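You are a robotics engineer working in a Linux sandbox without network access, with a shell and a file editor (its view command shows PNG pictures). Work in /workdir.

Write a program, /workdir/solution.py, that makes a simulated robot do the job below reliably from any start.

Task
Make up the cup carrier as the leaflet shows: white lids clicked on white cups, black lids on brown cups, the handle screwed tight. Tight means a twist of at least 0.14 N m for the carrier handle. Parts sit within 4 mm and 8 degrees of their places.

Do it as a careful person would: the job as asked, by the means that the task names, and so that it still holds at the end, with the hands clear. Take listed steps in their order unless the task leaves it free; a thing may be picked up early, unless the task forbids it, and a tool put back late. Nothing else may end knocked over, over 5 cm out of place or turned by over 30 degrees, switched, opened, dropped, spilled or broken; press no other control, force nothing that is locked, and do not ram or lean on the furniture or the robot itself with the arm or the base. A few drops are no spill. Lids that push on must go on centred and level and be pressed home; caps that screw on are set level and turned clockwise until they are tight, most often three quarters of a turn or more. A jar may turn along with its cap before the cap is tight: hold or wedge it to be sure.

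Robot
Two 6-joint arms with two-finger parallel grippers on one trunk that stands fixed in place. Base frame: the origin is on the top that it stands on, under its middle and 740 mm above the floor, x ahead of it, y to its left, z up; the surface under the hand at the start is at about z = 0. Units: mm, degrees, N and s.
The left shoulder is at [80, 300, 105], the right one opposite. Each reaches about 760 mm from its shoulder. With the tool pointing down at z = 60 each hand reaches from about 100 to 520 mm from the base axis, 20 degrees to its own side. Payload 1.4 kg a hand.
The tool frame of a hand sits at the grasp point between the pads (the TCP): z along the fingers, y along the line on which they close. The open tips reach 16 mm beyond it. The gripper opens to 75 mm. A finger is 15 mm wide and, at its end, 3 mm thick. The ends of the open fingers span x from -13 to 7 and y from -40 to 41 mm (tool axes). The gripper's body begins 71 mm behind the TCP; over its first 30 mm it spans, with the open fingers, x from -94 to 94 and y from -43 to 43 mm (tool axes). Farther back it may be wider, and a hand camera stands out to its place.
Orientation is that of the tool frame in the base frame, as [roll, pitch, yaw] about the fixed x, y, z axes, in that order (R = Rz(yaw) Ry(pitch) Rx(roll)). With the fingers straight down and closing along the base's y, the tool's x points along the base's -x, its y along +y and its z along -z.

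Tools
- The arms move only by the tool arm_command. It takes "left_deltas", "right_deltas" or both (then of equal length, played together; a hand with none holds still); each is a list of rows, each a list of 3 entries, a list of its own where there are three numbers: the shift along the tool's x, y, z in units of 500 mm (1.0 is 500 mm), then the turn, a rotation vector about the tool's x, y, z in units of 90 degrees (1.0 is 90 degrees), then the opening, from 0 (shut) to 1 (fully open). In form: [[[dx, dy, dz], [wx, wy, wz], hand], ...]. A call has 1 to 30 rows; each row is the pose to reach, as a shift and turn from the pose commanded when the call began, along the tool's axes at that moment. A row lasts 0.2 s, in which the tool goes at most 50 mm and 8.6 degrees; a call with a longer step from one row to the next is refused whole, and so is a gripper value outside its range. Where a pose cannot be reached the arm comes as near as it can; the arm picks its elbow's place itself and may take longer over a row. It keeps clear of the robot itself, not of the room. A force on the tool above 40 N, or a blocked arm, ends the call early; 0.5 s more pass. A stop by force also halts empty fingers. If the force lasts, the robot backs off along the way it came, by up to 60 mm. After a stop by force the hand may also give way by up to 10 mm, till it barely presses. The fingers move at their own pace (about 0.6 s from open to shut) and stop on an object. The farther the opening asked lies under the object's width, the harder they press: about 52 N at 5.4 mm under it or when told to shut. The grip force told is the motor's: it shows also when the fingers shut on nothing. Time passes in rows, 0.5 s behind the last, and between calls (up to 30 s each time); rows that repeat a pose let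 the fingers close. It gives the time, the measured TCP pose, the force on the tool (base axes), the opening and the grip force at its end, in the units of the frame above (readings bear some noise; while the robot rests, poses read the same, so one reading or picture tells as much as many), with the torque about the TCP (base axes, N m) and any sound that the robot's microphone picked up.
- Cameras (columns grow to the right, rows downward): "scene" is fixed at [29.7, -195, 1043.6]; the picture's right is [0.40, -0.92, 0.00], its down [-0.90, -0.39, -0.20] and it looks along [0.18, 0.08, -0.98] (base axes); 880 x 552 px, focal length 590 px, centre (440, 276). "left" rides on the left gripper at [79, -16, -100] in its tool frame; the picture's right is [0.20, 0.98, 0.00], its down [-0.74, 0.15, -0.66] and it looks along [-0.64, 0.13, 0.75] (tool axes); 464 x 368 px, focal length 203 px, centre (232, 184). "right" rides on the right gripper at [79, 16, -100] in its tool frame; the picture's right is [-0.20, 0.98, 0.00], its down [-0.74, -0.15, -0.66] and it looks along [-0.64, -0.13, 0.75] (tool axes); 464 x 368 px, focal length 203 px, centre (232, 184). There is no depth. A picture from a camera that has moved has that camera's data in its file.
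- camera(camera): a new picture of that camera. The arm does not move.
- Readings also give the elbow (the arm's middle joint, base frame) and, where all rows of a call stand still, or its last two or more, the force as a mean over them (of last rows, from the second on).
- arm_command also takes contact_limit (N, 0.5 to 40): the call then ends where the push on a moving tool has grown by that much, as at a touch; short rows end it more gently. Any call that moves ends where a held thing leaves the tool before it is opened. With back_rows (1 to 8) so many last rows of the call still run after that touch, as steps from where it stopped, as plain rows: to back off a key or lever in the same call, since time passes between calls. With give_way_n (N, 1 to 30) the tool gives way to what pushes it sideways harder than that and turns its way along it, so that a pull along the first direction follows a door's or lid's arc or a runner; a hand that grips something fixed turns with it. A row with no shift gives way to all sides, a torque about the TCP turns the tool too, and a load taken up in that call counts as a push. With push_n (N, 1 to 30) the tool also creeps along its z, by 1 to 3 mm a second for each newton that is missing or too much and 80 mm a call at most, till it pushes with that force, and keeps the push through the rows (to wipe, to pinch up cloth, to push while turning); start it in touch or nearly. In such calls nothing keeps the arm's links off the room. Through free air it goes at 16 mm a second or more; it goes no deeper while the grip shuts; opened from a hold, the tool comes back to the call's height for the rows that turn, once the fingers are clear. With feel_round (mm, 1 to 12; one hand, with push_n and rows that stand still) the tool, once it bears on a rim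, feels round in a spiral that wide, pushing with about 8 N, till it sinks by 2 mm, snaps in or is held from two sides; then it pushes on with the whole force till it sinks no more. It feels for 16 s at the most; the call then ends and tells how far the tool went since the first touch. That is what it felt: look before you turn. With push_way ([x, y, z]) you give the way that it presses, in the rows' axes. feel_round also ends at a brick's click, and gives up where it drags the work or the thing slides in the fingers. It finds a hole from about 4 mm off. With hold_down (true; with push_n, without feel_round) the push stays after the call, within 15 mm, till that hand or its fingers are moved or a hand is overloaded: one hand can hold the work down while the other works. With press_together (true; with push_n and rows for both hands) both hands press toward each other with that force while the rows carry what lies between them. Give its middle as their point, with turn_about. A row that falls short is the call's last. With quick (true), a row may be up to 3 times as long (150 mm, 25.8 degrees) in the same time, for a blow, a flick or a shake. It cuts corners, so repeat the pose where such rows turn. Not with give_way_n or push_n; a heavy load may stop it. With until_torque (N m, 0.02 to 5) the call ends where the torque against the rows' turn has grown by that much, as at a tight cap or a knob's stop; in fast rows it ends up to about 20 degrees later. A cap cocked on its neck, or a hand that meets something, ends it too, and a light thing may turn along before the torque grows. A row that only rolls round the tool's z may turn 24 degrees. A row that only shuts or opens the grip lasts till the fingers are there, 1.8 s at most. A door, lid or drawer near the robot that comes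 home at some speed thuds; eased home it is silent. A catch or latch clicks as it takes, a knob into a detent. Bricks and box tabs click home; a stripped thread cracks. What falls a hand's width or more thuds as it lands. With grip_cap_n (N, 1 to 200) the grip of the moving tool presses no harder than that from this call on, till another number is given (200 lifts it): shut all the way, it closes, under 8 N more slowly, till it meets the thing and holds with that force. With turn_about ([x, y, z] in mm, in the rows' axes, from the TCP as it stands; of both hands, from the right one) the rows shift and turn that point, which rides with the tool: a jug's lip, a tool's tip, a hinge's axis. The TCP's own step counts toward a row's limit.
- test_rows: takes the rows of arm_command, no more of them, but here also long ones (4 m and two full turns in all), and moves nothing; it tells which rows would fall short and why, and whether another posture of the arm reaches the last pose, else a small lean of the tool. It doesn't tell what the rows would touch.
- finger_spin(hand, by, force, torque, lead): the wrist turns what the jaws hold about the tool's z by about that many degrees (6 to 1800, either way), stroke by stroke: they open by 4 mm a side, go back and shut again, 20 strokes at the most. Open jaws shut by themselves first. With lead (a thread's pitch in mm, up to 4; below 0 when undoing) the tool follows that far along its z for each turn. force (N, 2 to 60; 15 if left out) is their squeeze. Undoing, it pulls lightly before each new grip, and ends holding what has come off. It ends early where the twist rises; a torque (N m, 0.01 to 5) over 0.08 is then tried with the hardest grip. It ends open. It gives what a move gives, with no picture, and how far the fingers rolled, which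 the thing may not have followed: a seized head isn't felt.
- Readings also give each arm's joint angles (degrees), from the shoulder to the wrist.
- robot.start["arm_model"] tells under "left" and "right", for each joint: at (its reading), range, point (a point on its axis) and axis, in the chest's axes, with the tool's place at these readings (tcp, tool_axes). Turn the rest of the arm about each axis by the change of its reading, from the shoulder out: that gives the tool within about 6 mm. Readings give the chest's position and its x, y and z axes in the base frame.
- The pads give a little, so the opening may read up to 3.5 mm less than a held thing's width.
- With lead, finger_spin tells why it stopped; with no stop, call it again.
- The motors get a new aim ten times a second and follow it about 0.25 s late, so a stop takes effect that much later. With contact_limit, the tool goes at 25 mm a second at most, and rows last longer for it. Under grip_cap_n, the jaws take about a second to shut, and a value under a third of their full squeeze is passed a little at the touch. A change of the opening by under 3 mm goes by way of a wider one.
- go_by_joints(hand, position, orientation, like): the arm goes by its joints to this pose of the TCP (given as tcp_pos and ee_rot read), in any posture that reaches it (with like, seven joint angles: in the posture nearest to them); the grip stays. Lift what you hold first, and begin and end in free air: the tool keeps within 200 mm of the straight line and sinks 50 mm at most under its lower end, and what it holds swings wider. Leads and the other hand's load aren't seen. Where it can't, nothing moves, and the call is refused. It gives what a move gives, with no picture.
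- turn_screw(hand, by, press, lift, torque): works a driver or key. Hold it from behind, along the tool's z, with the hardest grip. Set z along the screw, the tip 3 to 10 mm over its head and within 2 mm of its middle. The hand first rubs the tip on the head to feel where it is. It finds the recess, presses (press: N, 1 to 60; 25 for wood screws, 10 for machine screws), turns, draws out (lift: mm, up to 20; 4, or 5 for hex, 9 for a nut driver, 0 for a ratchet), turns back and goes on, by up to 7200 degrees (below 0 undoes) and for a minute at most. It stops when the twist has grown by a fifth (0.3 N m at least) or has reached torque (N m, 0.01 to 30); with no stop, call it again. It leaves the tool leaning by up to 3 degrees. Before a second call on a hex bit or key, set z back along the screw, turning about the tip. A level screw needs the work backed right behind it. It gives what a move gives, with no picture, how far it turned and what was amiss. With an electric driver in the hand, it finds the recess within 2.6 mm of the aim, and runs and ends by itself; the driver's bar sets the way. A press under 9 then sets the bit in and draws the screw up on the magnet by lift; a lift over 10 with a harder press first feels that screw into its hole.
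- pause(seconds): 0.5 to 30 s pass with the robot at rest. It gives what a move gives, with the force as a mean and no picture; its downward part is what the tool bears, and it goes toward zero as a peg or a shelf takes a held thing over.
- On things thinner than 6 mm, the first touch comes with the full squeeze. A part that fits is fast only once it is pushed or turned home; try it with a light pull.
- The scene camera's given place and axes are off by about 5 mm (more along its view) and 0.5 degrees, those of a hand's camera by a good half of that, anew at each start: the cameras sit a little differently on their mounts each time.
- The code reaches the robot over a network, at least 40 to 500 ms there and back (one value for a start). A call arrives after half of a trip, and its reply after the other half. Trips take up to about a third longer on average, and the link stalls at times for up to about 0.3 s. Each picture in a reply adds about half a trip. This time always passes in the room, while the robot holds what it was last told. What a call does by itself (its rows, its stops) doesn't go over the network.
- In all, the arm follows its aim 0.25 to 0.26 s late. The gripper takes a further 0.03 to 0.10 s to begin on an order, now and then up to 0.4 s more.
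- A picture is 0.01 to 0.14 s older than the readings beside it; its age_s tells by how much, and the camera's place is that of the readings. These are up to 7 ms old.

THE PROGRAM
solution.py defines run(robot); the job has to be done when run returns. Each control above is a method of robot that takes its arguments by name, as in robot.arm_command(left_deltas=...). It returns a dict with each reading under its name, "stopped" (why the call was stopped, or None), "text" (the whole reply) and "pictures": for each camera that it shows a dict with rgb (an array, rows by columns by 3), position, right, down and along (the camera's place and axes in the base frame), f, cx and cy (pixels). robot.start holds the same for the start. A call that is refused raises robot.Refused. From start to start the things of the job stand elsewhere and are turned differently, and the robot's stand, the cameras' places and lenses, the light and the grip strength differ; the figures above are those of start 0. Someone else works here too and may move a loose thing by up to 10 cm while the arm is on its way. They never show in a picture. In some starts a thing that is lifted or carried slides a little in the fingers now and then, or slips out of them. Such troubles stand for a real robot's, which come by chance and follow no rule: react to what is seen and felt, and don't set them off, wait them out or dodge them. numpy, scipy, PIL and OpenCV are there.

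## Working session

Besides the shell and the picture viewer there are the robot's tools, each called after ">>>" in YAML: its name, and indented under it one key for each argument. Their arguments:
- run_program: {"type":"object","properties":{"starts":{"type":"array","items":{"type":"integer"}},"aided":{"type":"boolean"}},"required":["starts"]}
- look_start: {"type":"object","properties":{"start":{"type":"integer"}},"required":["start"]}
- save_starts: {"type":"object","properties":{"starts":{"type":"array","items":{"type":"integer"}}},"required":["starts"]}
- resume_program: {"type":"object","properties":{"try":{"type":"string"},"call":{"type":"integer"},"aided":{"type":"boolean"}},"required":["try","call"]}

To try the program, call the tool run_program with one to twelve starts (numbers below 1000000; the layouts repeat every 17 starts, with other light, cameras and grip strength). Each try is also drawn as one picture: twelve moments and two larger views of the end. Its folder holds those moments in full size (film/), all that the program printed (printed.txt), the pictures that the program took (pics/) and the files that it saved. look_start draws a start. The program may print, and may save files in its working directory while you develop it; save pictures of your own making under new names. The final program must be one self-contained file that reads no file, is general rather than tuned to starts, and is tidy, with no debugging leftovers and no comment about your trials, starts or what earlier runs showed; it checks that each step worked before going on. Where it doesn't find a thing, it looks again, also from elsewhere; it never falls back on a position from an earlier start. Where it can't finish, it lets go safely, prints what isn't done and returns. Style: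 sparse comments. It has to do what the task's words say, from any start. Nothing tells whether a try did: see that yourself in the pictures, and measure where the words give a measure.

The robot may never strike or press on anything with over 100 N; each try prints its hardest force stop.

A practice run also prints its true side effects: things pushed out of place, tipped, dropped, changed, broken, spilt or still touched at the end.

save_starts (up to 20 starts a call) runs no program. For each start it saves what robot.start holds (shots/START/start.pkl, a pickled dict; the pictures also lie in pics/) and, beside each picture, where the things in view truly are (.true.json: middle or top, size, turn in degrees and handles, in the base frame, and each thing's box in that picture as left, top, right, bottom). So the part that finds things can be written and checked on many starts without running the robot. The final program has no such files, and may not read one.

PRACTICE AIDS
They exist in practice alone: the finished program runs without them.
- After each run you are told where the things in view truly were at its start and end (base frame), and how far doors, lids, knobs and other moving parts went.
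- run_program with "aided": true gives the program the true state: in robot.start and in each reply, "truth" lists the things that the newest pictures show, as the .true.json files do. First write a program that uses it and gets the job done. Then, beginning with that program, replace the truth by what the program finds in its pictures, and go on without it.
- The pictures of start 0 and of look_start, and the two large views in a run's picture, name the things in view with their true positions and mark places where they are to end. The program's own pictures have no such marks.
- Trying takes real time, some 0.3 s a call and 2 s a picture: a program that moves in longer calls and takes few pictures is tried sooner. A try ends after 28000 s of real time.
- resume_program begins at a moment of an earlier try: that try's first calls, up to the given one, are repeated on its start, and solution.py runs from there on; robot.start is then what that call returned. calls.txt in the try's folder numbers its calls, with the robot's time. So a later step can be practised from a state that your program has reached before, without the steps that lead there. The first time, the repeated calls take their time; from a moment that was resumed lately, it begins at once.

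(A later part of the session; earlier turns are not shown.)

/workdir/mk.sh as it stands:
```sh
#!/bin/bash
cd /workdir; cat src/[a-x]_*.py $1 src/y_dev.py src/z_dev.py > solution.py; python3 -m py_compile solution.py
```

```bash
cd /workdir; cat src/e_scene.py
```

```text
WANTED = {CARRIER: 1, CUP: 4, WHITE_LID: 2, BLACK_LID: 2, BLOCK: 1, HANDLE: 1}
# The leans and rolls at which each part can rest on the table.
RESTS = {CUP: [(0, 0), (180, 0), (82, 0)], WHITE_LID: [(0, 0), (180, 0)], BLACK_LID: [(0, 0), (180, 0)],
         HANDLE: [(0, 0), (88, 0), (77, 90)], BLOCK: [(0, 0)]}


def resting(shape, lean, yaw, roll=0):
    R = rot("z", yaw) @ rot("x", lean) @ rot("z", roll)
    return pose(R, -(shape.points @ R[2]).min() * UP)


def settled(thing):
    """The pose that a thing takes when it is let go on the table."""
    lean = min((lean for lean, roll in RESTS[thing.shape] if not roll), key=lambda lean: abs(lean - thing.lean))
    T = resting(thing.shape, lean, heading(thing.pose[:, 2]) + 90 if lean % 180 else heading(thing.pose[:, 0]))
    return shifted(T, (thing.middle - apply(T, thing.shape.middle)) * [1, 1, 0])


def search(view, probes, spots, yaws):
    """The level pose at which probes (points, colour) best meet their colours, and how well."""
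    def scores(xy, yaw):
        total = 1.0
        for points, colour in probes:
            uv = view.project(points @ rot("z", yaw).T + np.c_[xy, 0 * xy[:, 0]][:, None])
            shown = view.shows(uv)
            total = total * (sample(view.maps[colour], uv) * shown).sum(1) / (shown.sum(1) * 0.8 + len(points) * 0.2)
        return total ** (1 / len(probes))

    for step in (4.0, 1.5, 0.0):
        table = np.array([scores(spots, yaw) for yaw in yaws])
        i, j = np.unravel_index(table.argmax(), table.shape)
        best = pose(rot("z", yaws[i]), [*spots[j], 0])
        spots = spots[j] + step * np.mgrid[-4:5, -4:5].reshape(2, -1).T
        yaws = yaws[i] + step / 2 * np.arange(-3, 4)
    return best, table.max()


def grid(step):
    return np.mgrid[-100:900:step, -800:800:step].reshape(2, -1).T.astype(float)


class World:
    def __init__(self, robot):
        self.robot = robot
        self.belief = Belief()
        self.arms = {side: Arm(self, side) for side in ("left", "right")}
        self.fixed = [Thing(MAST, pose())] + [Thing(ARM_FOOT, pose(p=a.chain.foot)) for a in self.arms.values()]
        self.things = []
        self.last_seen = {}
        self.table = None
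        self.searching = True
        self.greens = dict.fromkeys(("scene", "left", "right"), np.array([115, 140, 115], np.float32))
        given = View(robot.start["pictures"].get("scene") or robot.camera(camera="scene")["pictures"]["scene"],
                     self.greens["scene"]).given
        self.scene_eye = self.belief.add(Thing(EYE, given), (5, 5, 8, 0.5, 0.5, 0.5))

    def all(self, shape):
        return [t for t in self.things if t.shape is shape]

    def add(self, shape, T, spread=FAR_OFF):
        self.things.append(self.belief.add(Thing(shape, T), spread))
        return self.things[-1]

    def put(self, thing, T, parent, spread):
        thing.state, thing.parent = (T if parent is None else inv(parent.pose) @ T), parent
        self.belief.loosen(thing, spread, keep=0.0)

    def lose(self, thing):
        self.last_seen[thing.shape] = thing.middle
        self.forget(thing)

    def forget(self, thing):
        for t in [t for t in self.things if thing in (t, t.parent)]:
            self.things.remove(t)
            self.belief.drop(t)

    @contextmanager
    def without(self, thing):
        things, self.things = self.things, [t for t in self.things if t is not thing]
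        yield
        self.things = things

    def room(self, points):
        return np.min([t.distance(points) for t in self.things + self.fixed], axis=0)

    def unknown_height(self):
        """How high something may stand that has not been found yet."""
        return 115 if self.searching and not self.complete() else 0

    def inside_table(self, xy):
        """Distance from the table's edge, positive on it."""
        return -(xy @ self.table.equations[:, :2].T + self.table.equations[:, 2]).max(-1)

    def picture(self, camera):
        view = View(self.robot.camera(camera=camera)["pictures"][camera], self.greens[camera])
        self.greens[camera] = view.table
        own = self.arms.get(camera)
        view.eye = HandEye(own.chain, own.q + own.play) if own else self.scene_eye
        view.pose = view.eye.pose
        for arm in self.arms.values():
            if arm is own:
                for part in both_fingers(FINGER_TIP, arm.gap) + both_fingers(FINGER_ROOT, arm.gap) + [PALM]:
                    view.paint(view.clear, apply(arm.pose, part), 0)
            else:
                for ball in np.vstack(arm.balls(arm.q, arm.gap)[:3]):
                    view.paint(view.clear, ball[:3] + (ball[3] + 12) * COMPASS, 0)
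        view.clear = cv2.erode(view.clear, np.ones((7, 7), np.uint8))
        view.free = view.clear.copy()
        for held in filter(None, (arm.held for arm in self.arms.values())):
            view.paint(view.free, apply(held.pose, held.shape.points), 0)
        return view

    def unhidden(self, view, thing, points):
        world, eye = apply(thing.pose, points), view.pose[:3, 3]
        shown = view.shows(view.project(world))
        rays = unit(world - eye)
        for other in self.things + self.fixed:
            if other is thing or not shown.any():
                continue
            back = inv(other.pose)
            touching = other is thing.parent or other.parent is thing
            for solid in other.shape.solids:
                to_middle = apply(other.pose, solid.middle) - eye
                near = shown & (norm(np.cross(rays, to_middle)) < solid.radius + 3)
                if near.any():
                    ends = apply(back, world[near] - 2 * rays[near])
                    shown[near] = solid.entry(apply(back, eye), ends, 0.8 if touching else 2.0) > 1
        return shown

    def visible(self, view, thing):
        """The part of a thing's outline that nothing hides, and its share of the whole."""
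        points, normals, colours = view.outline(thing.shape, thing.pose @ thing.dent)
        points = apply(thing.dent, points)
        shown = self.unhidden(view, thing, points)
        return points[shown], normals[shown], colours[shown], shown.sum() / max(len(shown), 1)

    def look(self, camera, first=(), only=False):
        view = self.picture(camera)
        arm = self.arms.get(camera)
        if arm and not arm.calibrated and arm.gap > OPEN - 2:
            self.see_fingers(view, arm)
        self.take_in(view, first, only)
        return view

    def take_in(self, view, first=(), only=False):
        """Fits the known things to a picture; each gets a verdict: seen, hidden, missed or gone."""
        rest = sorted(self.things, key=lambda t: (t.shape is not CARRIER, norm(t.middle - view.pose[:3, 3])))
        things = dict.fromkeys(list(first) + ([] if only else rest))
        for thing in things:
            thing.verdict = self.refit(view, thing, thing.freedom)
        steady = any(t.verdict == "seen" and (t.fitted or t.shape is CARRIER) for t in things)
        for thing in things:
            if thing.fitted and steady and thing.verdict == "missed":
                thing.verdict = "hidden"
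            thing.credit = min(2, thing.credit + {"seen": 2, "hidden": 0, "missed": -1, "gone": -3}[thing.verdict])
        draw(self, view)  # dev

    def refit(self, view, thing, spreads):
        points, _, _, share = self.visible(view, thing)
        if share < (0.15 if thing.shape is CARRIER else 0.3) or len(points) < 20:
            return "hidden"
        spreads = spreads if share > 0.4 or len(points) > 100 else spreads[:1]
        if self.belief.fit(view, thing, lambda: self.visible(view, thing)[:3], spreads):
            if thing.shape is CUP:
                self.read_colour(view, thing)
            return "seen"
        inner = view.project(apply(thing.pose, 0.7 * thing.shape.middle + 0.3 * points))
        bare = sample(view.maps["table"], inner) * view.shows(inner)
        return "hidden" if share < 0.5 else "gone" if bare.mean() > 0.7 else "missed"

    def see_fingers(self, view, arm):
        """Finds from the open fingertips how the camera sits on the hand."""
        for points in both_fingers(FINGER_TIP, OPEN):
            finger = Thing(Shape("finger", [Solid(points, "black")], (0, 0, 0)), pose(), arm)

            def tip():
                parts = view.outline(finger.shape, finger.pose)
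                return [part[parts[0][:, 2] > -12] for part in parts]

            self.belief.fit(view, finger, tip, [RIGID], 0.72)

    def read_colour(self, view, cup):
        eye = apply(inv(cup.pose), view.pose[:3, 3])
        wall = apply(cup.dent, lathe((21.5, 22), (23, 35), (24, 44)))
        facing = (unit(unit(wall * [1, 1, 0]) - 0.15 * UP) * unit(eye - wall)).sum(1) > 0.2
        brown = sample(view.maps["brown"], view.project(apply(cup.pose, wall)))[facing & self.unhidden(view, cup, wall)]
        cup.brownness += (2 * brown - 1).sum() * view.f / norm(eye) / len(wall)

    def colour(self, thing):
        """A cup whose side has hardly been seen has the colour that the others leave over."""
        if thing.shape is not CUP:
            return thing.shape.solids[0].colour
        others = sum(np.tanh(5 * cup.brownness) for cup in self.all(CUP) if cup is not thing)
        return "tan" if thing.brownness > 0.05 * others else "white"

    def find_room(self, view):
        """Finds the table's outline, the leaflet and the wall behind it."""
        green = cv2.morphologyEx((view.maps["table"] > 0.7).astype(np.uint8), cv2.MORPH_OPEN, np.ones((9, 9), np.uint8))
        spots = view.on_plane(np.argwhere(green[::3, ::3])[:, ::-1] * 3.0, 0)[:, :2]
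        self.table = ConvexHull(spots[norm(spots) < 1300])
        sheet = np.array([[1, 0, 0], [0, 0.5, 0.866]])
        across = np.linspace(-200, 200, 17)
        probes = [
            (np.array([(x, s) for x in across for s in (7, 285)] + [(x, s) for x in (-203, 203) for s in (40, 80, 130)])
             @ sheet, "white"),
            (np.array([(x, -12, 0) for x in across] + [(x, y, 0) for x in (-225, 225) for y in (0, 8, 16)]), "table"),
            (np.array([(-155, 193), (-185, 178), (-135, 168), (-175, 212), (-120, 210), (50, 45), (20, 52), (80, 55),
                       (151, 65), (151, 100), (151, 30), (115, 65), (188, 65)]) @ sheet, "brown")]
        spots = grid(12)
        T, score = search(view, probes, spots[(self.inside_table(spots) > 60) & (np.abs(spots[:, 1]) < 400)
                                              & (spots[:, 0] > 200)], np.arange(-180.0, 1, 5))
        note("leaflet", apply(T, [0, 96.5, 0]), heading(T[:, 0]), score)  # dev
        if score < 0.5:
            return False
        corners = np.c_[self.table.points, np.zeros(len(self.table.points))][self.table.vertices]
        sides = np.roll(corners, 1, 0) - corners
        R = rot("z", max(heading(T[:, 0]) + np.arange(-13, 14), key=lambda yaw: norm(sides) @ np.exp(
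            -(wrap(heading(sides.T) - yaw, 90) / 3) ** 2)))
        balls = np.vstack([np.vstack(arm.balls(arm.q, arm.gap)) for arm in self.arms.values()])
        free = np.r_[np.vstack([corners, apply(T, LEAFLET.points)]) @ R[:, 1], balls @ [*R[:, 1], 1]]
        self.fixed[3:] = [Thing(LEAFLET, T), Thing(WALL, pose(R, free.max() * R[:, 1]))]
        return True

    def find_carrier(self, view):
        rings = [np.vstack([circle(28.5, CARRIER_TOP, 12) + at for at, c in WELLS if c == colour])
                 for colour in ("white", "tan")]
        deck = np.array([(x, y, CARRIER_TOP) for x in (-76, -41, 0, 41, 76) for y in (-76, -41, 0, 41, 76)
                         if abs(x) != abs(y) or abs(x) == 76])
        old = self.all(CARRIER)
        loaded = any(t.parent in old for t in self.things)
        probes = [(deck, "brown"), (deck[np.abs(deck).max(1) == 76] * [1.2, 1.2, 1], "table"), (rings[0], "white")]
        spots = grid(7)
        uv = view.project(np.c_[spots, np.full(len(spots), CARRIER_TOP)])
        spots = spots[(sample(cv2.blur(view.maps["brown"], (41, 41)), uv) > 0.25) & (self.inside_table(spots) > 60)
                      & ((uv > 0) & (uv < view.size)).all(1)]
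        if not len(spots):
            return False
        T, score = search(view, probes + [(rings[1], "tan")] * (not loaded), spots, np.arange(0.0, 180, 7.5))
        note("carrier", T[:3, 3], heading(T[:, 0]), score)  # dev
        if score < 0.5:
            return False
        carrier = old[0] if old else self.add(CARRIER, T)
        before = self.belief.save()
        self.put(carrier, T if T[:3, 0] @ carrier.pose[:3, 0] > 0 else T @ pose(rot("z", 180)), None, FAR_OFF)
        if self.belief.fit(view, carrier, lambda: self.visible(view, carrier)[:3], [RIGID], reach=6):
            carrier.credit = 2
            return True
        self.belief.restore(before, view)
        if not old:
            self.forget(carrier)
        return False

    def lacking(self):
        return [shape for shape, count in WANTED.items() if len(self.all(shape)) < count]

    def complete(self):
        return set(self.lacking()) <= {BLOCK}


# ---------------------------------------------------------------- finding loose parts

class Clues:
    """What a picture shows that the known things don't explain, as evidence for and against each material."""

    def __init__(self, world, view):
        self.view, view.pose = view, view.eye.pose
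        self.depth = np.full(view.clear.shape, 3000, np.float32)
        self.explained = np.ones_like(view.clear)
        view.paint(self.explained, world.table.points[world.table.vertices] @ np.eye(2, 3), 0)
        self.explained = np.maximum(self.explained, view.maps["table"])
        self.explain(*[t for t in world.things + world.fixed if t.shape is not WALL and t.freedom is not HELD])

    def explain(self, *things):
        view = self.view
        view.pose = view.eye.pose
        for thing in things:
            back = inv(thing.pose) @ view.pose
            for solid in thing.shape.solids:
                patch = np.zeros_like(view.clear)
                view.paint(patch, apply(thing.pose, solid.points), 1)
                depth = np.full_like(self.depth, np.inf)
                ends = apply(back, 3000 * view.rays(np.argwhere(patch)[:, ::-1]))
                depth[patch > 0] = 3000 * np.hstack([solid.entry(back[:3, 3], some, 1)
                                                     for some in np.array_split(ends, 1 + len(ends) // 4000)])
                if not thing.shape.skins:
                    depth = cv2.erode(depth, np.ones((13, 13), np.uint8))
                fits = view.maps.get("brown" if thing.shape is CARRIER else solid.colour, np.ones_like(patch)).copy()
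                for middle, _, _, _ in thing.shape.rings[::2]:
                    for arc in zip(*[np.roll(circle(r, n=12), k, 0) for r in (25, 33) for k in (0, 1)]):
                        view.paint(fits, apply(thing.pose, middle + arc), 1)
                self.explained = np.where(depth < self.depth, np.maximum(fits, view.maps["table"]), self.explained)
                self.depth = np.minimum(depth, self.depth)
        self.maps = {}

    def evidence(self, material):
        if material not in self.maps:
            like, known = self.view.maps["white" if material == "steel" else material], self.explained
            evidence = self.view.free * (like * (1.1 - known) - (1 - like) * (0.3 + 0.7 * known))
            self.maps[material] = np.maximum(evidence, -0.15 if material == "steel" else -1)
        return self.maps[material]

    def at(self, material, points):
        """The evidence at points in space, and how much it counts: nothing where they are hidden."""
        view = self.view
        p = (points - view.pose[:3, 3].astype(np.float32)) @ view.pose[:3, :3].astype(np.float32)
        uv = view.pixels(p)
        shown = view.shows(uv) & (p[..., 2] > 20) & (p[..., 2] < sample(self.depth, uv) + 4)
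        return sample(self.evidence(material), uv), shown * view.f / np.maximum(p[..., 2], view.f)


class Finder:
    """Finds parts as the poses at which their surfaces gather the most evidence from all pictures together."""

    def __init__(self, world, views, hints=()):
        self.world, self.views, self.hints = world, views, hints
        self.carrier = world.all(CARRIER)[0]
        self.clues, self.found = [], {}
        self.rng = np.random.default_rng(len(views))

    def peaks(self, shape):
        """Points near the table or the known things at which the pictures agree on a part's colour, best first."""
        spots = grid(9)[self.world.inside_table(grid(9)) > 5]
        levels = [np.c_[spots, np.full(len(spots), z)] for z in range(10, 150 if shape is HANDLE else 105, 10)]
        points, room = np.vstack(levels), np.hstack([self.world.room(level) for level in levels])
        points = points[(room > 0) & (np.minimum(room, points[:, 2]) < max(36, shape.middle[2] + 1))]
        total, count = np.zeros(len(points)), np.full(len(points), 0.5)
        for clue in self.clues:
            around = circle(5 if shape is HANDLE else 11, n=4) @ clue.view.pose[:3, :3].T
            values, weights = clue.at(shape.solids[0].colour, (points[:, None] + around).astype(np.float32))
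            total += (values * weights).mean(1)
            count += weights.mean(1)
        scores = total / count
        while scores.max() > 0.12:
            yield points[scores.argmax()]
            scores[norm(points - points[scores.argmax()]) < 40] = 0

    def weigh(self, shape, poses, clues):
        """For each pose, the evidence that a part gathers there and the most that it could."""
        total, most = np.zeros((2, len(poses)))
        R, at = np.swapaxes(poses[:, :3, :3], 1, 2), poses[:, None, :3, 3]
        for material, (points, normals) in shape.skins.items():
            points = (points @ R + at).astype(np.float32)
            # Upright steel mirrors the table and can't be told from it.
            telling = norm(R[:, 2:, :2]) if material == "steel" else 1
            for clue in clues:
                facing = unit(clue.view.pose[:3, 3] - points.mean(1, keepdims=True)) @ poses[:, :3, :3] @ normals.T
                values, weights = clue.at(material, points)
                weights = weights * telling * np.maximum(facing[:, 0], 0)
                total += (values * weights).sum(1)
                most += weights.sum(1)
        body = shape.body @ R + at
        heavy = body[:, norm(shape.body - shape.middle) < 52][:, ::-2]
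        near = [t for t in self.world.things + self.world.fixed if t.distance(heavy[0]).min() < 40]
        sunk = np.min([heavy[..., 2] - 10] + [t.distance(heavy - 10 * UP) for t in near], axis=(0, 2))
        afloat = ramp(sunk, -4, 14) * ((poses[:, 2, 2] < 0.98) | (shape is not HANDLE))
        return total - most * (0.5 * afloat + ramp(body[..., 2].min(1), -1, -40)), most

    def climb(self, shape, poses, spread, clues):
        for scale in (1, 1, 0.7, 0.5, 0.35, 0.25, 0.15, 0):
            totals = self.weigh(shape, poses, clues)[0]
            poses = np.tile(poses[np.argsort(-totals)[:10]], (12 if spread[2] else 5, 1, 1))
            steps = scale * self.rng.normal(size=(len(poses), 6)) * spread * (np.arange(len(poses)) >= 10)[:, None]
            R = Rotation.from_rotvec(steps[:, 3:], degrees=True).as_matrix() @ poses[:, :3, :3]
            poses = pose(R, poses[:, :3, 3] + steps[:, :3] + (poses[:, :3, :3] - R) @ shape.middle)
        return totals.max(), poses[0]

    def guesses(self, shape, point, tumbled):
        """The best poses of a part near a point: one for each way to rest on the table, and one at any angle."""
        clues = [c for c in self.clues if c.at(shape.solids[0].colour, point + 25 * COMPASS)[1].any()]
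        rests = []
        for lean, roll in RESTS[shape] if tumbled or shape.name == "lid" else [(0, 0)]:
            tries = pose(rot("z", np.arange(0, 360, 6))) @ resting(shape, lean, 0, roll)
            aside = point - tries[:, :3, :3] @ shape.middle + self.rng.normal(0, 5, (len(tries), 3))
            total, T = self.climb(shape, shifted(tries, aside * [1, 1, 0]), (7, 7, 0, 0, 0, 12), clues)
            rests.append(T)
            if self.carrier.distance(np.r_[apply(T, shape.middle)[:2], 10]) > 0:
                yield total * (0.94 if lean else 1), shape, T, True
        if tumbled and shape is not BLOCK:
            R = Rotation.random(1500 if shape is HANDLE else 300, random_state=1).as_matrix()
            tries = np.vstack([rests, pose(R, point - R @ shape.middle + self.rng.normal(0, 4, (len(R), 3)))])
            for some, turn in ((tries[:, 2, 2] > 0.95, 2), (tries[:, 2, 2] > 0, 12), (tries[:, 2, 2] < 0.3, 12)):
                total, T = self.climb(shape, tries[some], (5, 5, 5, turn, turn, turn), clues)
                if abs(T[2, 2]) < 0.97 or apply(T, shape.points)[:, 2].min() > 5:
                    yield 0.85 * total, shape, T, False

    def seats(self, shape):
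        """The poses in which a part would sit in a well or on a cup."""
        if shape is CUP:
            return [self.carrier.pose @ pose(p=at + CARRIER_FLOOR * UP) for at, _ in WELLS]
        return [cup.pose @ pose(p=(CUP_HEIGHT - 3) * UP) for cup in self.world.all(CUP)
                if shape.name == "lid" and all(t.parent is not cup for t in self.world.things)]

    def needed(self, shape, T):
        """The evidence that a guess needs: the nearer to where such a part went missing, the less."""
        if shape not in self.world.last_seen:
            return 0.2
        return np.interp(norm((apply(T, shape.middle) - self.world.last_seen[shape])[:2]),
                         (40, 120, 200, 500), (0.03, 0.2, 0.2, 0.4))

    def try_out(self, shapes, least, tumbled):
        """Takes the guesses at these parts that the colours and the edges in the pictures bear out best."""
        world = self.world
        self.clues = [Clues(world, view) for view in self.views]
        queue = [(np.inf, t.shape, t.pose, t.plain, False) for t in self.hints if t.shape in shapes]
        queue += [(np.inf, shape, T, shape is CUP, False) for shape in shapes for T in self.seats(shape)]
        queue += [(*guess, False) for shape in shapes
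                  for point in itertools.islice(self.peaks(shape), 2 + 2 * (WANTED[shape] - len(world.all(shape))))
                  for guess in self.guesses(shape, point, tumbled)]
        while queue:
            queue.sort(key=lambda guess: guess[0])
            shape, T, plain, rated = queue.pop()[1:]
            total, most = np.ravel(self.weigh(shape, T[None], self.clues))
            note("   cand", shape.name, apply(T, shape.middle), int(angle_between(T[:3, 2], UP)), plain, int(total), total / (most + 1)) if VERBOSE and total > 0.1 * most else None  # dev
            share, needed = (total - 200) / (most + 1), self.needed(shape, T)
            twin = any(t.shape.name == shape.name and norm(t.middle - apply(T, shape.middle)) < 9 for t in world.things)
            if shape not in world.lacking() or share < max(least, needed - 0.15) or twin:
                continue
            thing = world.add(shape, T, (4, 4, 0.15, 0.15, 0.15, 5) if plain else (3, 3, 3, 4, 4, 4))
            before, verdicts, qualities = world.belief.save(), [], [0.7]
            for clue in sorted(self.clues, key=lambda c: -self.weigh(shape, T[None], [c])[0][0]):
                clue.view.pose = clue.view.eye.pose
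                verdicts.append(world.refit(clue.view, thing, [RIGID]))
                qualities += [thing.quality] * (verdicts[-1] != "hidden")
            seen, missed = verdicts.count("seen"), verdicts.count("missed") + 3 * verdicts.count("gone")
            quality = np.mean(qualities)
            likely = seen + (shape is BLOCK) > missed * (1.1 - share / 2 if tumbled else 2.5) \
                and (share > 0.62 or share + 2 * (quality - 0.75) > needed)
            worth = total * (quality / 0.9) ** 2
            note("     ->", thing.middle, int(thing.lean), "".join(v[0] for v in verdicts), quality, likely) if VERBOSE else None  # dev
            if likely and (rated or not queue or worth > queue[-1][0]):
                note("  found", shape.name, thing.middle, int(thing.lean), plain, share, "".join(v[0] for v in verdicts if v != "hidden"), quality)  # dev
                thing.credit, thing.plain = 2, plain
                self.found[thing] = plain and share > 0.5 and seen > max(3 * missed, 1) and quality > 0.73
                for clue in self.clues:
                    clue.explain(thing)
                continue
            if likely:
                queue.append((worth, shape, T, plain, True))
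            world.belief.restore(before, self.views[0])
            world.forget(thing)
            for view in self.views:
                view.pose = view.eye.pose

    def discover(self):
        """Adds the parts that are lacking and to be seen; returns those of them that are in doubt."""
        for shape in [] if self.hints else self.world.lacking():
            self.try_out([shape], 0.62, False)
        count = -1
        while self.world.lacking() and len(self.found) > count:
            count = len(self.found)
            self.try_out(self.world.lacking(), 0.04, True)
        return [thing for thing, sure in self.found.items() if not sure and thing.shape is not BLOCK]
```

```bash
cd /workdir; cat src/d_world.py; cat src/y_dev.py src/z_dev.py; cat nt.sh tmp/t6.py
```

```text
# ---------------------------------------------------------------- where things are

FAR_OFF = (40, 40, 0.15, 0.15, 0.15, 25)
RIGID = (0, 0, 0, 0, 0, 0)
# How far a thing may have got since it was last seen, from the likeliest to the least likely.
STANDING = [RIGID, (2.5, 2.5, 0, 0, 0, 4), (10, 10, 0, 0, 0, 8)]
LYING = [(0.5, 0.5, 0.2, 0.3, 0.3, 0.5), (4, 4, 0.3, 0.5, 0.5, 5), (10, 10, 1, 2, 2, 12)]
FITTED = [(0.05, 0.05, 0, 0, 0, 0), (1.5, 1.5, 1.5, 3, 3, 3)]
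HELD = [(0.2, 0.1, 0.2, 0.2, 0.5, 0.2), (2.5, 0.5, 2.5, 3, 6, 3), (6, 0.5, 6, 8, 15, 6)]


class Thing:
    """A pose with its uncertainty, in the room or relative to what holds it."""

    def __init__(self, shape, local, parent=None):
        self.shape, self.state, self.parent = shape, local, parent
        self.span = None
        self.brownness = 0.0
        self.verdict, self.quality, self.credit = "hidden", 0.0, 0
        self.fitted = self.plain = False

    @property
    def pose(self):
        return self.state if self.parent is None else self.parent.pose @ self.state

    @property
    def at(self):
        return self.pose[:3, 3]

    @property
    def middle(self):
        return apply(self.pose, self.shape.middle)

    @property
    def lean(self):
        return angle_between(self.pose[:3, 2], UP)

    @property
    def freedom(self):
        if self.parent is None:
            return LYING if 3 < self.lean < 177 else STANDING
        return FITTED if isinstance(self.parent, Thing) else HELD

    @property
    def dent(self):
        """A paper cup goes oval between the fingers."""
        if self.shape is not CUP or self.freedom is not HELD:
            return np.eye(4)
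        across = self.state[1, :3]
        return pose(np.eye(3) - max(0, 1 - self.parent.gap / self.parent.hold.width) * np.outer(across, across))

    def distance(self, points):
        return self.shape.distance(apply(inv(self.pose), points))

    def pivot(self, state):
        return np.zeros(3) if self.freedom is HELD else apply(state, self.shape.middle * (self.freedom is LYING))

    def set(self, state, change):
        self.state = shifted(about(self.pivot(state), turned(change[3:])) @ state, change[:3])

    def sway(self):
        frame = np.eye(4) if self.parent is None else self.parent.pose
        own = [(self.span, twists(frame[:3, :3], apply(frame, self.pivot(self.state))))] if self.span else []
        return own if self.parent is None else own + self.parent.sway()


class Belief:
    """A Kalman filter over the arms' errors, the cameras and the things together."""

    def __init__(self):
        self.nodes = []
        self.cov = np.zeros((0, 0))

    def add(self, node, spread):
        node.span = slice(len(self.cov), len(self.cov) + len(spread))
        self.cov = linalg.block_diag(self.cov, np.diag(np.square(spread)))
        self.nodes.append(node)
        return node

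    def drop(self, node):
        self.cov = np.delete(np.delete(self.cov, node.span, 0), node.span, 1)
        size = node.span.stop - node.span.start
        for later in self.nodes[self.nodes.index(node) + 1:]:
            later.span = slice(later.span.start - size, later.span.stop - size)
        self.nodes.remove(node)

    def loosen(self, node, spread, keep=1.0):
        k = np.arange(node.span.start, node.span.stop)[-len(spread):]
        self.cov[k] *= keep
        self.cov[:, k] *= keep
        self.cov[k, k] += np.square(spread)

    def save(self):
        return self.cov.copy(), {node: node.state for node in self.nodes}

    def restore(self, saved, view):
        self.cov = saved[0].copy()
        self.update(saved[1], np.zeros(len(self.cov)), view)

    def update(self, states, change, view):
        for node, state in states.items():
            if node.state is not state or change[node.span].any():
                node.set(state, change[node.span])
        view.pose = view.eye.pose

    def fit(self, view, thing, visible, spreads, least=0.55, reach=40):
        """Takes in the best fit of a thing's outline to a picture; the more freedom it took, the better it must be."""
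        before = kept = self.save()
        thing.quality = 0.0
        for rank, spread in enumerate(spreads):
            if any(spread):
                self.loosen(thing, spread)
            quality = self.pull(view, thing, visible, reach) - min(0.1 * rank, 0.25)
            thing.quality = max(thing.quality, quality)
            if quality > least:
                least, kept = quality, self.save()
            self.restore(before, view)
            if least > 0.78 - 0.1 * rank:
                break
        self.restore(kept, view)
        return kept is not before

    def pull(self, view, thing, visible, reach):
        """Draws a thing's outline onto the edges in a picture; returns how well they then agree."""
        states, change = self.save()[1], np.zeros(len(self.cov))
        for step, width in enumerate((np.clip(3.5 * self.doubt(view, thing), 1, reach), 6, 4, 3, 2, 2)):
            points, normals, colours = visible()
            if len(points) < 12:
                return 0.0
            world = apply(thing.pose, points)
            uv = view.project(world)
            if step == 0:
                offsets, weights = normals @ view.match(uv, normals, colours, width)[0], np.full(len(uv), 0.1)
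            else:
                offsets, strength = view.edges(uv, normals, colours, width)
                weights = ramp(strength, 0.08, 0.35)
            rows = view.slopes(world, normals)
            relative = self.relative(view, thing)
            spread = self.cov @ relative.T
            prior = linalg.block_diag(relative @ spread, 0.25 ** 2)
            aim = offsets + rows @ relative @ change
            rows = np.c_[rows, np.ones(len(rows))]
            weights = weights / (thing.shape.noise ** 2 * max(1.0, len(uv) / 30))
            miss = offsets * (step > 0)
            for scale in (1.0, 0.5, 0.25):
                weighted = rows.T * weights / (1 + (miss / (scale * width)) ** 2) ** 2
                gain = np.linalg.solve(np.eye(7) + weighted @ rows @ prior, weighted)
                miss = aim - rows @ prior @ gain @ aim
            strain = (gain @ aim)[:6]
            change = spread @ strain
            self.update(states, change, view)
        self.cov -= spread @ (gain @ rows)[:6, :6] @ spread.T
        self.cov = (self.cov + self.cov.T) / 2
        # Mirroring steel looks thinner than it is, and a stretch with no edge anywhere near says little.
        steel = colours == "steel"
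        agreed = ramp(strength, 0.08, 0.25) * (np.where(steel, offsets, np.abs(offsets)) < 1.0)
        telling = np.maximum(ramp(view.edges(uv, normals, colours, 7)[1], 0.08, 0.25), np.where(steel, 0.2, 0.5))
        note("    fit", thing.shape.name, len(points), agreed.mean(), agreed.sum() / telling.sum(), strain @ prior[:6, :6] @ strain) if VERBOSE else None  # dev
        return agreed.sum() / telling.sum() * (strain @ prior[:6, :6] @ strain < 30)

    def relative(self, view, thing):
        out = np.zeros((6, len(self.cov)))
        for sign, parts in ((1, thing.sway()), (-1, view.eye.sway())):
            for span, block in parts:
                out[:, span] += sign * block
        return out

    def doubt(self, view, thing):
        """How far off, in pixels, the thing may be from where it is expected."""
        rows = view.slopes(np.array([thing.middle] * 2), np.eye(2)) @ self.relative(view, thing)
        return np.sqrt(max(np.linalg.eigvalsh(rows @ self.cov @ rows.T)[-1], 0))


class HandEye:
    """A hand's camera at one posture."""

    def __init__(self, chain, q):
        self.chain, self.q = chain, q

    @property
    def pose(self):
        return self.chain.tool(self.q) @ self.chain.links[6]

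    def sway(self):
        return [(self.chain.span, self.chain.sway(self.q, True))]


VERBOSE = False
SAVE = True
def extra(reply):
    for k, v in reply.items():
        if k in ('t', 'text', 'truth', 'pictures') or k.startswith('chest') or 'allow a turn' in k: continue
        if k.split('_', 1)[-1] in ('tcp_pos', 'ee_rot', 'force', 'mean force', 'torque', 'opening', 'grasp_force', 'joint angles', 'elbow'): continue
        if v: note('  !!', k, ':', v)
def overlay(world, view, k=2):
    im = cv2.resize(view.rgb.astype(np.uint8), None, fx=k, fy=k, interpolation=cv2.INTER_CUBIC)
    for t in world.things + getattr(view, 'also', []):
        pts = world.visible(view, t)[0]
        col = {'seen': (255, 0, 255), 'hidden': (0, 120, 255)}.get(t.verdict, (255, 0, 0))
        for u in view.project(apply(t.pose, pts))[::2]:
            x, y = np.round((u + .5) * k - 1).astype(int); im[y:y+2, x:x+2] = col
    return im
def draw(world, view):
    if SAVE:
        view.n = getattr(view, 'n', LOG[-1][0])
        cv2.imwrite('ov%04d.jpg' % view.n, overlay(world, view, 2 if view.size[0] < 500 else 1)[..., ::-1], [cv2.IMWRITE_JPEG_QUALITY, 92])
def truth(world, *things):
    tr = next((o['truth'] for _, n, _, o in LOG[::-1] if o.get('truth') and n == 'camera'), None)
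    car = next((t for _, n, _, o in LOG[::-1] for t in (o.get('truth') or []) if t['name'] == 'cup carrier'), None)
    if not tr or not car: return
    off = np.r_[np.array(car['centre'][:2]) - world.all(CARRIER)[0].at[:2], 0]
    for th in things:
        c = apply(th.pose, [0, 0, {'handle': 55, 'cup': 28.5, 'lid': 8.5}.get(th.shape.name, 10)]) + off
        t = min(tr, key=lambda x: norm(np.array(x['centre']) - c) + 999 * (th.shape.name not in x['name']))
        note('   truth', t['name'], t['centre'], 'mine-true', c - t['centre'], {k: v for k, v in t.items() if k not in ('name', 'centre', 'size', 'box', 'boxes')})
def snap(job, tag):
    names = {id(v): k for k, v in globals().items() if isinstance(v, Shape) or (isinstance(v, type) and v.__module__ == Shape.__module__)}
    names[id(job.world.robot)] = 'robot'
    class P(_pk.Pickler):
        def persistent_id(s, o): return names.get(id(o))
    if SAVE: P(open('%s%04d.pkl' % (tag, LOG[-1][0]), 'wb')).dump(job)


import pickle as _pk, time as _tm, traceback as _tb
_run = run
LOG = []
_OUT = open('notes.txt', 'w')
class _Rec:
    def __init__(s, r):
        s._r = r; s.Refused = r.Refused; s.start = r.start; s.n = 0
        s._log('start', {}, r.start)
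    def _log(s, name, kw, out):
        o = {k: v for k, v in out.items() if k != 'pictures'}
        o['pictures'] = {c: {k: v for k, v in p.items() if k != 'rgb'} for c, p in out.get('pictures', {}).items()}
        LOG.append((s.n, name, kw, o))
    def __getattr__(s, name):
        f = getattr(s._r, name)
        def g(**kw):
            s.n += 1
            out = f(**kw)
            s._log(name, kw, out)
            return out
        return g
def note(*a):
    with np.printoptions(precision=1, suppress=True, linewidth=200):
        print('[%d]' % (LOG[-1][0] if LOG else 0), *[round(float(x), 2) if isinstance(x, (float, np.floating)) else x for x in a], file=_OUT, flush=True)
def keep(name, **kw):
    LOG.append((LOG[-1][0] if LOG else 0, 'keep:' + name, _pk.loads(_pk.dumps(kw)), {}))
def run(robot):
    t0 = _tm.process_time()
    try:
        _run(_Rec(robot))
    finally:
        print('cpu', round(_tm.process_time() - t0))
        _pk.dump(LOG, open('log.pkl', 'wb'))
#!/bin/bash
# nt.sh RUN START [pattern]
f=$(printf "/workdir/runs/%03d_start%s/notes.txt" $1 $2); echo "== $1 $2"; grep -E "${3:-PICK|SETBACK|forget|DRAG|REPLAN|ACCID|LANDED|!! (stopped :|.*reach|heard : [^s])|stud|refused}" $f | cut -c1-${W:-170}
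exec(open('/workdir/rp.py').read())
import time
run=tuple(map(int,sys.argv[1].split('_'))); lo,hi=int(sys.argv[2]),int(sys.argv[3])
j=snapshot(run,lo); w=j.world
for a in w.arms.values():
    if a.held: w.lose(a.held); a.held=None
for t in list(w.things):
    if t.shape is BLACK_LID and len(sys.argv)>4: w.forget(t)
views=passive(j,hi); print(len(views),[s.name for s in w.lacking()])
S.VERBOSE=True; n0=S.note; S.note=lambda *a:None if 'fit' in a[0] else n0(*a)
t=time.time(); f=Finder(w,views); got=f.discover(); tr=truths(w.robot,lo+3,hi)
print('t',time.time()-t,[(th.shape.name,bool(s),np.round(compare(th,tr)).tolist()) for th,s in f.found.items()])
print([(t['name'],t['centre'],t['tilt']) for t in tr if 'lid' in t['name']])
import resource; print("MB", resource.getrusage(0).ru_maxrss//1024)
```

```bash
cd /workdir; ./mk.sh; grep -c ACCID solution.py; df -h /workdir | tail -1; du -sh runs
```

```text
0
/dev/vda        252G  6.3G   75G   8% /
4.9G	runs
```

>>> run_program:
  starts: [102,103,104,105,106,107,108,109]
  aided: true

```text
start 102: the program ran to its end; ended at 1197 s after 641 calls; force stops 0; side effects: none; picture: runs/030_start102/film.png
truly, at the start (base frame, mm): cup carrier middle [268.0, -162.0, 24.0], turned 64.0 degrees; tasting cup middle [112.0, -67.0, 29.0], turned -27.0 degrees; tasting cup middle [50.0, 89.0, 29.0], turned 94.0 degrees; tasting cup middle [428.0, -91.0, 29.0], turned 165.0 degrees; tasting cup middle [348.0, -16.0, 29.0], turned -47.0 degrees; sip lid middle [484.0, -459.0, 9.0], turned 70.0 degrees; sip lid middle [428.0, -264.0, 9.0], turned -9.0 degrees; sip lid middle [292.0, -407.0, 9.0], turned -21.0 degrees; sip lid middle [602.0, -269.0, 9.0], turned 57.0 degrees; carrier handle middle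 [497.0, -168.0, 55.0], turned 6.0 degrees; peg block middle [583.0, -392.0, 13.0], turned -45.0 degrees; leaflet middle [522.0, 77.0, 133.0], turned -47.0 degrees
truly, at the end (base frame, mm): cup carrier middle [269.0, -161.0, 24.0], turned 62.0 degrees; tasting cup middle [253.0, -106.0, 35.0], turned -8.0 degrees; tasting cup middle [286.0, -217.0, 35.0], turned 146.0 degrees; tasting cup middle [325.0, -145.0, 35.0], turned -82.0 degrees; sip lid middle [286.0, -217.0, 67.0], turned 143.0 degrees; sip lid middle [325.0, -145.0, 67.0], turned 47.0 degrees; sip lid middle [253.0, -106.0, 67.0], turned 28.0 degrees; sip lid middle [214.0, -177.0, 67.0], turned 67.0 degrees; carrier handle middle [269.0, -161.0, 94.0], turned 43.0 degrees; leaflet middle [522.0, 77.0, 133.0], turned -47.0 degrees; peg block middle [583.0, -392.0, 13.0], turned -45.0 degrees
Looking again: a lid is not where it was
Looking again: the right arm stopped: stopped in row 20 (right hand): the held thing left the tool; the commanded pose is now the measured one
The carrier is made up.
cpu 104

start 103: the program ran to its end; ended at 972 s after 563 calls; force stops 0; side effects: none; picture: runs/030_start103/film.png
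truly, at the start (base frame, mm): cup carrier middle [320.0, -214.0, 24.0], turned -44.0 degrees; tasting cup middle [208.0, -118.0, 29.0], turned 101.0 degrees; tasting cup middle [132.0, 70.0, 29.0], turned -86.0 degrees; tasting cup middle [292.0, -34.0, 29.0], turned -131.0 degrees; tasting cup middle [206.0, 16.0, 29.0], turned 20.0 degrees; sip lid middle [491.0, -235.0, 9.0], turned 138.0 degrees; sip lid middle [260.0, -377.0, 9.0], turned -177.0 degrees; sip lid middle [477.0, -427.0, 9.0], turned 94.0 degrees; sip lid middle [643.0, -290.0, 9.0], turned -108.0 degrees; carrier handle middle [579.0, -452.0, 55.0], turned 54.0 degrees; peg block middle [556.0, -504.0, 13.0], turned -66.0 degrees; leaflet middle [464.0, 41.0, 133.0], turned -45.0 degrees
truly, at the end (base frame, mm): cup carrier middle [323.0, -210.0, 24.0], turned -49.0 degrees; tasting cup middle [266.0, -206.0, 35.0], turned 7.0 degrees; tasting cup middle [328.0, -152.0, 35.0], turned 163.0 degrees; tasting cup middle [380.0, -214.0, 35.0], turned -153.0 degrees; tasting cup middle [317.0, -267.0, 35.0], turned -51.0 degrees; sip lid middle [380.0, -214.0, 67.0], turned 107.0 degrees; sip lid middle [328.0, -152.0, 67.0], turned -144.0 degrees; sip lid middle [266.0, -206.0, 67.0], turned 81.0 degrees; sip lid middle [317.0, -267.0, 67.0], turned -110.0 degrees; carrier handle middle [323.0, -210.0, 94.0], turned 115.0 degrees; leaflet middle [464.0, 41.0, 133.0], turned -45.0 degrees; peg block middle [556.0, -504.0, 13.0], turned -66.0 degrees
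Looking again: a lid is not where it was
The carrier is made up.
cpu 80

start 104: the program ran to its end; ended at 1064 s after 549 calls; force stops 0; side effects: none; picture: runs/030_start104/film.png
truly, at the start (base frame, mm): cup carrier middle [251.0, -155.0, 24.0], turned -116.0 degrees; tasting cup middle [81.0, -80.0, 29.0], turned -150.0 degrees; tasting cup middle [353.0, 46.0, 29.0], turned 31.0 degrees; tasting cup middle [50.0, 104.0, 29.0], turned 134.0 degrees; tasting cup middle [144.0, -23.0, 29.0], turned -28.0 degrees; sip lid middle [519.0, -158.0, 9.0], turned 4.0 degrees; sip lid middle [287.0, -347.0, 9.0], turned -49.0 degrees; sip lid middle [450.0, -444.0, 9.0], turned -123.0 degrees; sip lid middle [669.0, -137.0, 9.0], turned 114.0 degrees; carrier handle middle [477.0, -205.0, 55.0], turned -116.0 degrees; peg block middle [583.0, -392.0, 13.0], turned -45.0 degrees; leaflet middle [513.0, 111.0, 133.0], turned -42.0 degrees
truly, at the end (base frame, mm): cup carrier middle [253.0, -154.0, 24.0], turned -118.0 degrees; tasting cup middle [237.0, -98.0, 35.0], turned -160.0 degrees; tasting cup middle [309.0, -138.0, 35.0], turned 10.0 degrees; tasting cup middle [270.0, -209.0, 35.0], turned 39.0 degrees; sip lid middle [270.0, -209.0, 67.0], turned 9.0 degrees; sip lid middle [309.0, -138.0, 67.0], turned -3.0 degrees; sip lid middle [237.0, -98.0, 67.0], turned -85.0 degrees; sip lid middle [198.0, -171.0, 67.0], turned 78.0 degrees; carrier handle middle [253.0, -154.0, 94.0], turned -117.0 degrees; leaflet middle [513.0, 111.0, 133.0], turned -42.0 degrees; peg block middle [583.0, -392.0, 13.0], turned -45.0 degrees
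Looking again: a cup is not where it was
The carrier is made up.
cpu 69

start 105: the program ran to its end; ended at 1233 s after 637 calls; force stops 0; side effects: none; picture: runs/030_start105/film.png
truly, at the start (base frame, mm): cup carrier middle [472.0, -232.0, 24.0], turned -39.0 degrees; tasting cup middle [376.0, -112.0, 29.0], turned -37.0 degrees; tasting cup middle [274.0, -96.0, 29.0], turned 94.0 degrees; tasting cup middle [281.0, 49.0, 29.0], turned 6.0 degrees; tasting cup middle [125.0, -26.0, 29.0], turned 159.0 degrees; sip lid middle [249.0, -429.0, 9.0], turned 146.0 degrees; sip lid middle [680.0, -574.0, 9.0], turned -43.0 degrees; sip lid middle [599.0, -370.0, 9.0], turned 100.0 degrees; sip lid middle [266.0, -285.0, 9.0], turned 107.0 degrees; carrier handle middle [641.0, -339.0, 55.0], turned -145.0 degrees; leaflet middle [562.0, 16.0, 133.0], turned -43.0 degrees
truly, at the end (base frame, mm): cup carrier middle [476.0, -231.0, 24.0], turned -42.0 degrees; tasting cup middle [532.0, -227.0, 35.0], turned -24.0 degrees; tasting cup middle [473.0, -173.0, 35.0], turned 79.0 degrees; tasting cup middle [419.0, -234.0, 35.0], turned -31.0 degrees; tasting cup middle [480.0, -289.0, 35.0], turned 135.0 degrees; sip lid middle [419.0, -234.0, 67.0], turned -161.0 degrees; sip lid middle [480.0, -289.0, 67.0], turned -30.0 degrees; sip lid middle [532.0, -227.0, 67.0], turned 75.0 degrees; sip lid middle [473.0, -173.0, 67.0], turned 118.0 degrees; carrier handle middle [476.0, -231.0, 94.0], turned -153.0 degrees; leaflet middle [562.0, 16.0, 133.0], turned -43.0 degrees
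Looking again: a cup is not where it was
The carrier is made up.
cpu 66

start 106: the program ran to its end; ended at 1026 s after 588 calls; force stops 0; side effects: none; picture: runs/030_start106/film.png
truly, at the start (base frame, mm): cup carrier middle [340.0, -162.0, 24.0], turned -144.0 degrees; tasting cup middle [228.0, -320.0, 29.0], turned 11.0 degrees; tasting cup middle [294.0, 67.0, 29.0], turned -9.0 degrees; tasting cup middle [210.0, 117.0, 29.0], turned 95.0 degrees; tasting cup middle [133.0, -99.0, 29.0], turned -81.0 degrees; sip lid middle [473.0, -248.0, 9.0], turned -162.0 degrees; sip lid middle [754.0, -467.0, 9.0], turned -129.0 degrees; sip lid middle [525.0, -396.0, 9.0], turned 168.0 degrees; sip lid middle [281.0, -396.0, 9.0], turned 154.0 degrees; carrier handle middle [696.0, -303.0, 55.0], turned -58.0 degrees; peg block middle [662.0, -327.0, 13.0], turned -37.0 degrees; leaflet middle [523.0, 57.0, 133.0], turned -45.0 degrees
truly, at the end (base frame, mm): cup carrier middle [341.0, -163.0, 24.0], turned -147.0 degrees; tasting cup middle [352.0, -105.0, 35.0], turned 80.0 degrees; tasting cup middle [285.0, -151.0, 35.0], turned 4.0 degrees; tasting cup middle [329.0, -219.0, 35.0], turned 21.0 degrees; tasting cup middle [399.0, -174.0, 35.0], turned -143.0 degrees; sip lid middle [329.0, -219.0, 67.0], turned -169.0 degrees; sip lid middle [285.0, -151.0, 67.0], turned -115.0 degrees; sip lid middle [352.0, -105.0, 67.0], turned -116.0 degrees; sip lid middle [399.0, -174.0, 67.0], turned 179.0 degrees; carrier handle middle [341.0, -163.0, 94.0], turned -42.0 degrees; leaflet middle [523.0, 57.0, 133.0], turned -45.0 degrees
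Looking again: a lid is not where it was
The carrier is made up.
cpu 66

start 107: the program ran to its end; ended at 967 s after 547 calls; force stops 0; side effects: none; picture: runs/030_start107/film.png
truly, at the start (base frame, mm): cup carrier middle [299.0, -285.0, 24.0], turned 55.0 degrees; tasting cup middle [313.0, -71.0, 29.0], turned 162.0 degrees; tasting cup middle [305.0, 171.0, 29.0], turned -104.0 degrees; tasting cup middle [456.0, -182.0, 29.0], turned -97.0 degrees; tasting cup middle [225.0, -123.0, 29.0], turned 24.0 degrees; sip lid middle [603.0, -264.0, 9.0], turned -73.0 degrees; sip lid middle [421.0, -421.0, 9.0], turned -158.0 degrees; sip lid middle [528.0, -368.0, 9.0], turned -43.0 degrees; sip lid middle [638.0, -534.0, 9.0], turned -18.0 degrees; carrier handle middle [603.0, -328.0, 55.0], turned -32.0 degrees; peg block middle [619.0, -428.0, 13.0], turned -45.0 degrees; leaflet middle [599.0, 9.0, 133.0], turned -38.0 degrees
truly, at the end (base frame, mm): cup carrier middle [303.0, -284.0, 24.0], turned 53.0 degrees; tasting cup middle [295.0, -226.0, 35.0], turned 118.0 degrees; tasting cup middle [247.0, -293.0, 35.0], turned 152.0 degrees; tasting cup middle [310.0, -341.0, 35.0], turned -142.0 degrees; tasting cup middle [362.0, -276.0, 35.0], turned -40.0 degrees; sip lid middle [310.0, -341.0, 67.0], turned 79.0 degrees; sip lid middle [362.0, -276.0, 67.0], turned -161.0 degrees; sip lid middle [295.0, -226.0, 67.0], turned -59.0 degrees; sip lid middle [247.0, -293.0, 67.0], turned -23.0 degrees; carrier handle middle [303.0, -284.0, 94.0], turned 13.0 degrees; peg block middle [619.0, -428.0, 13.0], turned -45.0 degrees
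The carrier is made up.
cpu 72

start 108: the program ran to its end; ended at 1168 s after 597 calls; force stops 0; side effects: none; picture: runs/030_start108/film.png
truly, at the start (base frame, mm): cup carrier middle [283.0, -290.0, 24.0], turned 79.0 degrees; tasting cup middle [351.0, -100.0, 29.0], turned -27.0 degrees; tasting cup middle [235.0, -12.0, 29.0], turned -173.0 degrees; tasting cup middle [221.0, -126.0, 29.0], turned -40.0 degrees; tasting cup middle [127.0, 35.0, 29.0], turned 170.0 degrees; sip lid middle [436.0, -155.0, 9.0], turned 172.0 degrees; sip lid middle [491.0, -243.0, 9.0], turned 62.0 degrees; sip lid middle [548.0, -501.0, 9.0], turned 44.0 degrees; sip lid middle [443.0, -416.0, 9.0], turned 141.0 degrees; carrier handle middle [579.0, -567.0, 9.0], turned -9.0 degrees; peg block middle [619.0, -428.0, 13.0], turned -45.0 degrees; leaflet middle [539.0, 70.0, 133.0], turned -51.0 degrees
truly, at the end (base frame, mm): cup carrier middle [285.0, -290.0, 24.0], turned 78.0 degrees; tasting cup middle [316.0, -339.0, 35.0], turned -55.0 degrees; tasting cup middle [334.0, -258.0, 35.0], turned 157.0 degrees; tasting cup middle [254.0, -241.0, 35.0], turned -117.0 degrees; tasting cup middle [237.0, -322.0, 35.0], turned 55.0 degrees; sip lid middle [254.0, -241.0, 67.0], turned 173.0 degrees; sip lid middle [334.0, -258.0, 67.0], turned 108.0 degrees; sip lid middle [316.0, -339.0, 67.0], turned 77.0 degrees; sip lid middle [237.0, -322.0, 67.0], turned 154.0 degrees; carrier handle middle [285.0, -290.0, 94.0], turned 119.0 degrees; leaflet middle [539.0, 70.0, 133.0], turned -51.0 degrees; peg block middle [619.0, -428.0, 13.0], turned -45.0 degrees
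Looking again: a lid is not where it was
The carrier is made up.
cpu 85

start 109: the program ran to its end; ended at 1138 s after 1041 calls; force stops 0; side effects: none; picture: runs/030_start109/film.png
truly, at the start (base frame, mm): cup carrier middle [383.0, 150.0, 24.0], turned 86.0 degrees; tasting cup middle [152.0, 169.0, 29.0], turned 31.0 degrees; tasting cup middle [530.0, 250.0, 29.0], turned -40.0 degrees; tasting cup middle [695.0, 264.0, 29.0], turned -98.0 degrees; tasting cup middle [373.0, 399.0, 29.0], turned 163.0 degrees; sip lid middle [31.0, 136.0, 9.0], turned 133.0 degrees; sip lid middle [243.0, 34.0, 9.0], turned -170.0 degrees; sip lid middle [53.0, -130.0, 9.0], turned -177.0 degrees; sip lid middle [232.0, -104.0, 9.0], turned -54.0 degrees; carrier handle middle [142.0, -20.0, 55.0], turned 24.0 degrees; leaflet middle [535.0, -65.0, 133.0], turned -132.0 degrees; peg block middle [113.0, -50.0, 13.0], turned -119.0 degrees
truly, at the end (base frame, mm): cup carrier middle [372.0, 234.0, 24.0], turned 82.0 degrees; tasting cup middle [339.0, 281.0, 35.0], turned 22.0 degrees; tasting cup middle [327.0, 199.0, 35.0], turned -86.0 degrees; tasting cup middle [408.0, 187.0, 35.0], turned -40.0 degrees; tasting cup middle [419.0, 269.0, 35.0], turned 160.0 degrees; sip lid middle [408.0, 187.0, 67.0], turned -139.0 degrees; sip lid middle [327.0, 199.0, 67.0], turned 171.0 degrees; sip lid middle [339.0, 281.0, 67.0], turned 161.0 degrees; sip lid middle [419.0, 269.0, 67.0], turned 73.0 degrees; carrier handle middle [372.0, 234.0, 94.0], turned 90.0 degrees; peg block middle [113.0, -50.0, 13.0], turned -119.0 degrees; leaflet middle [535.0, -65.0, 133.0], turned -132.0 degrees
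Looking again: a carrier is not where it was
Looking again: the left arm stopped: out of reach
Looking again: the left arm stopped: out of reach
Looking again: the left arm stopped: out of reach
The carrier is made up.
cpu 82
```

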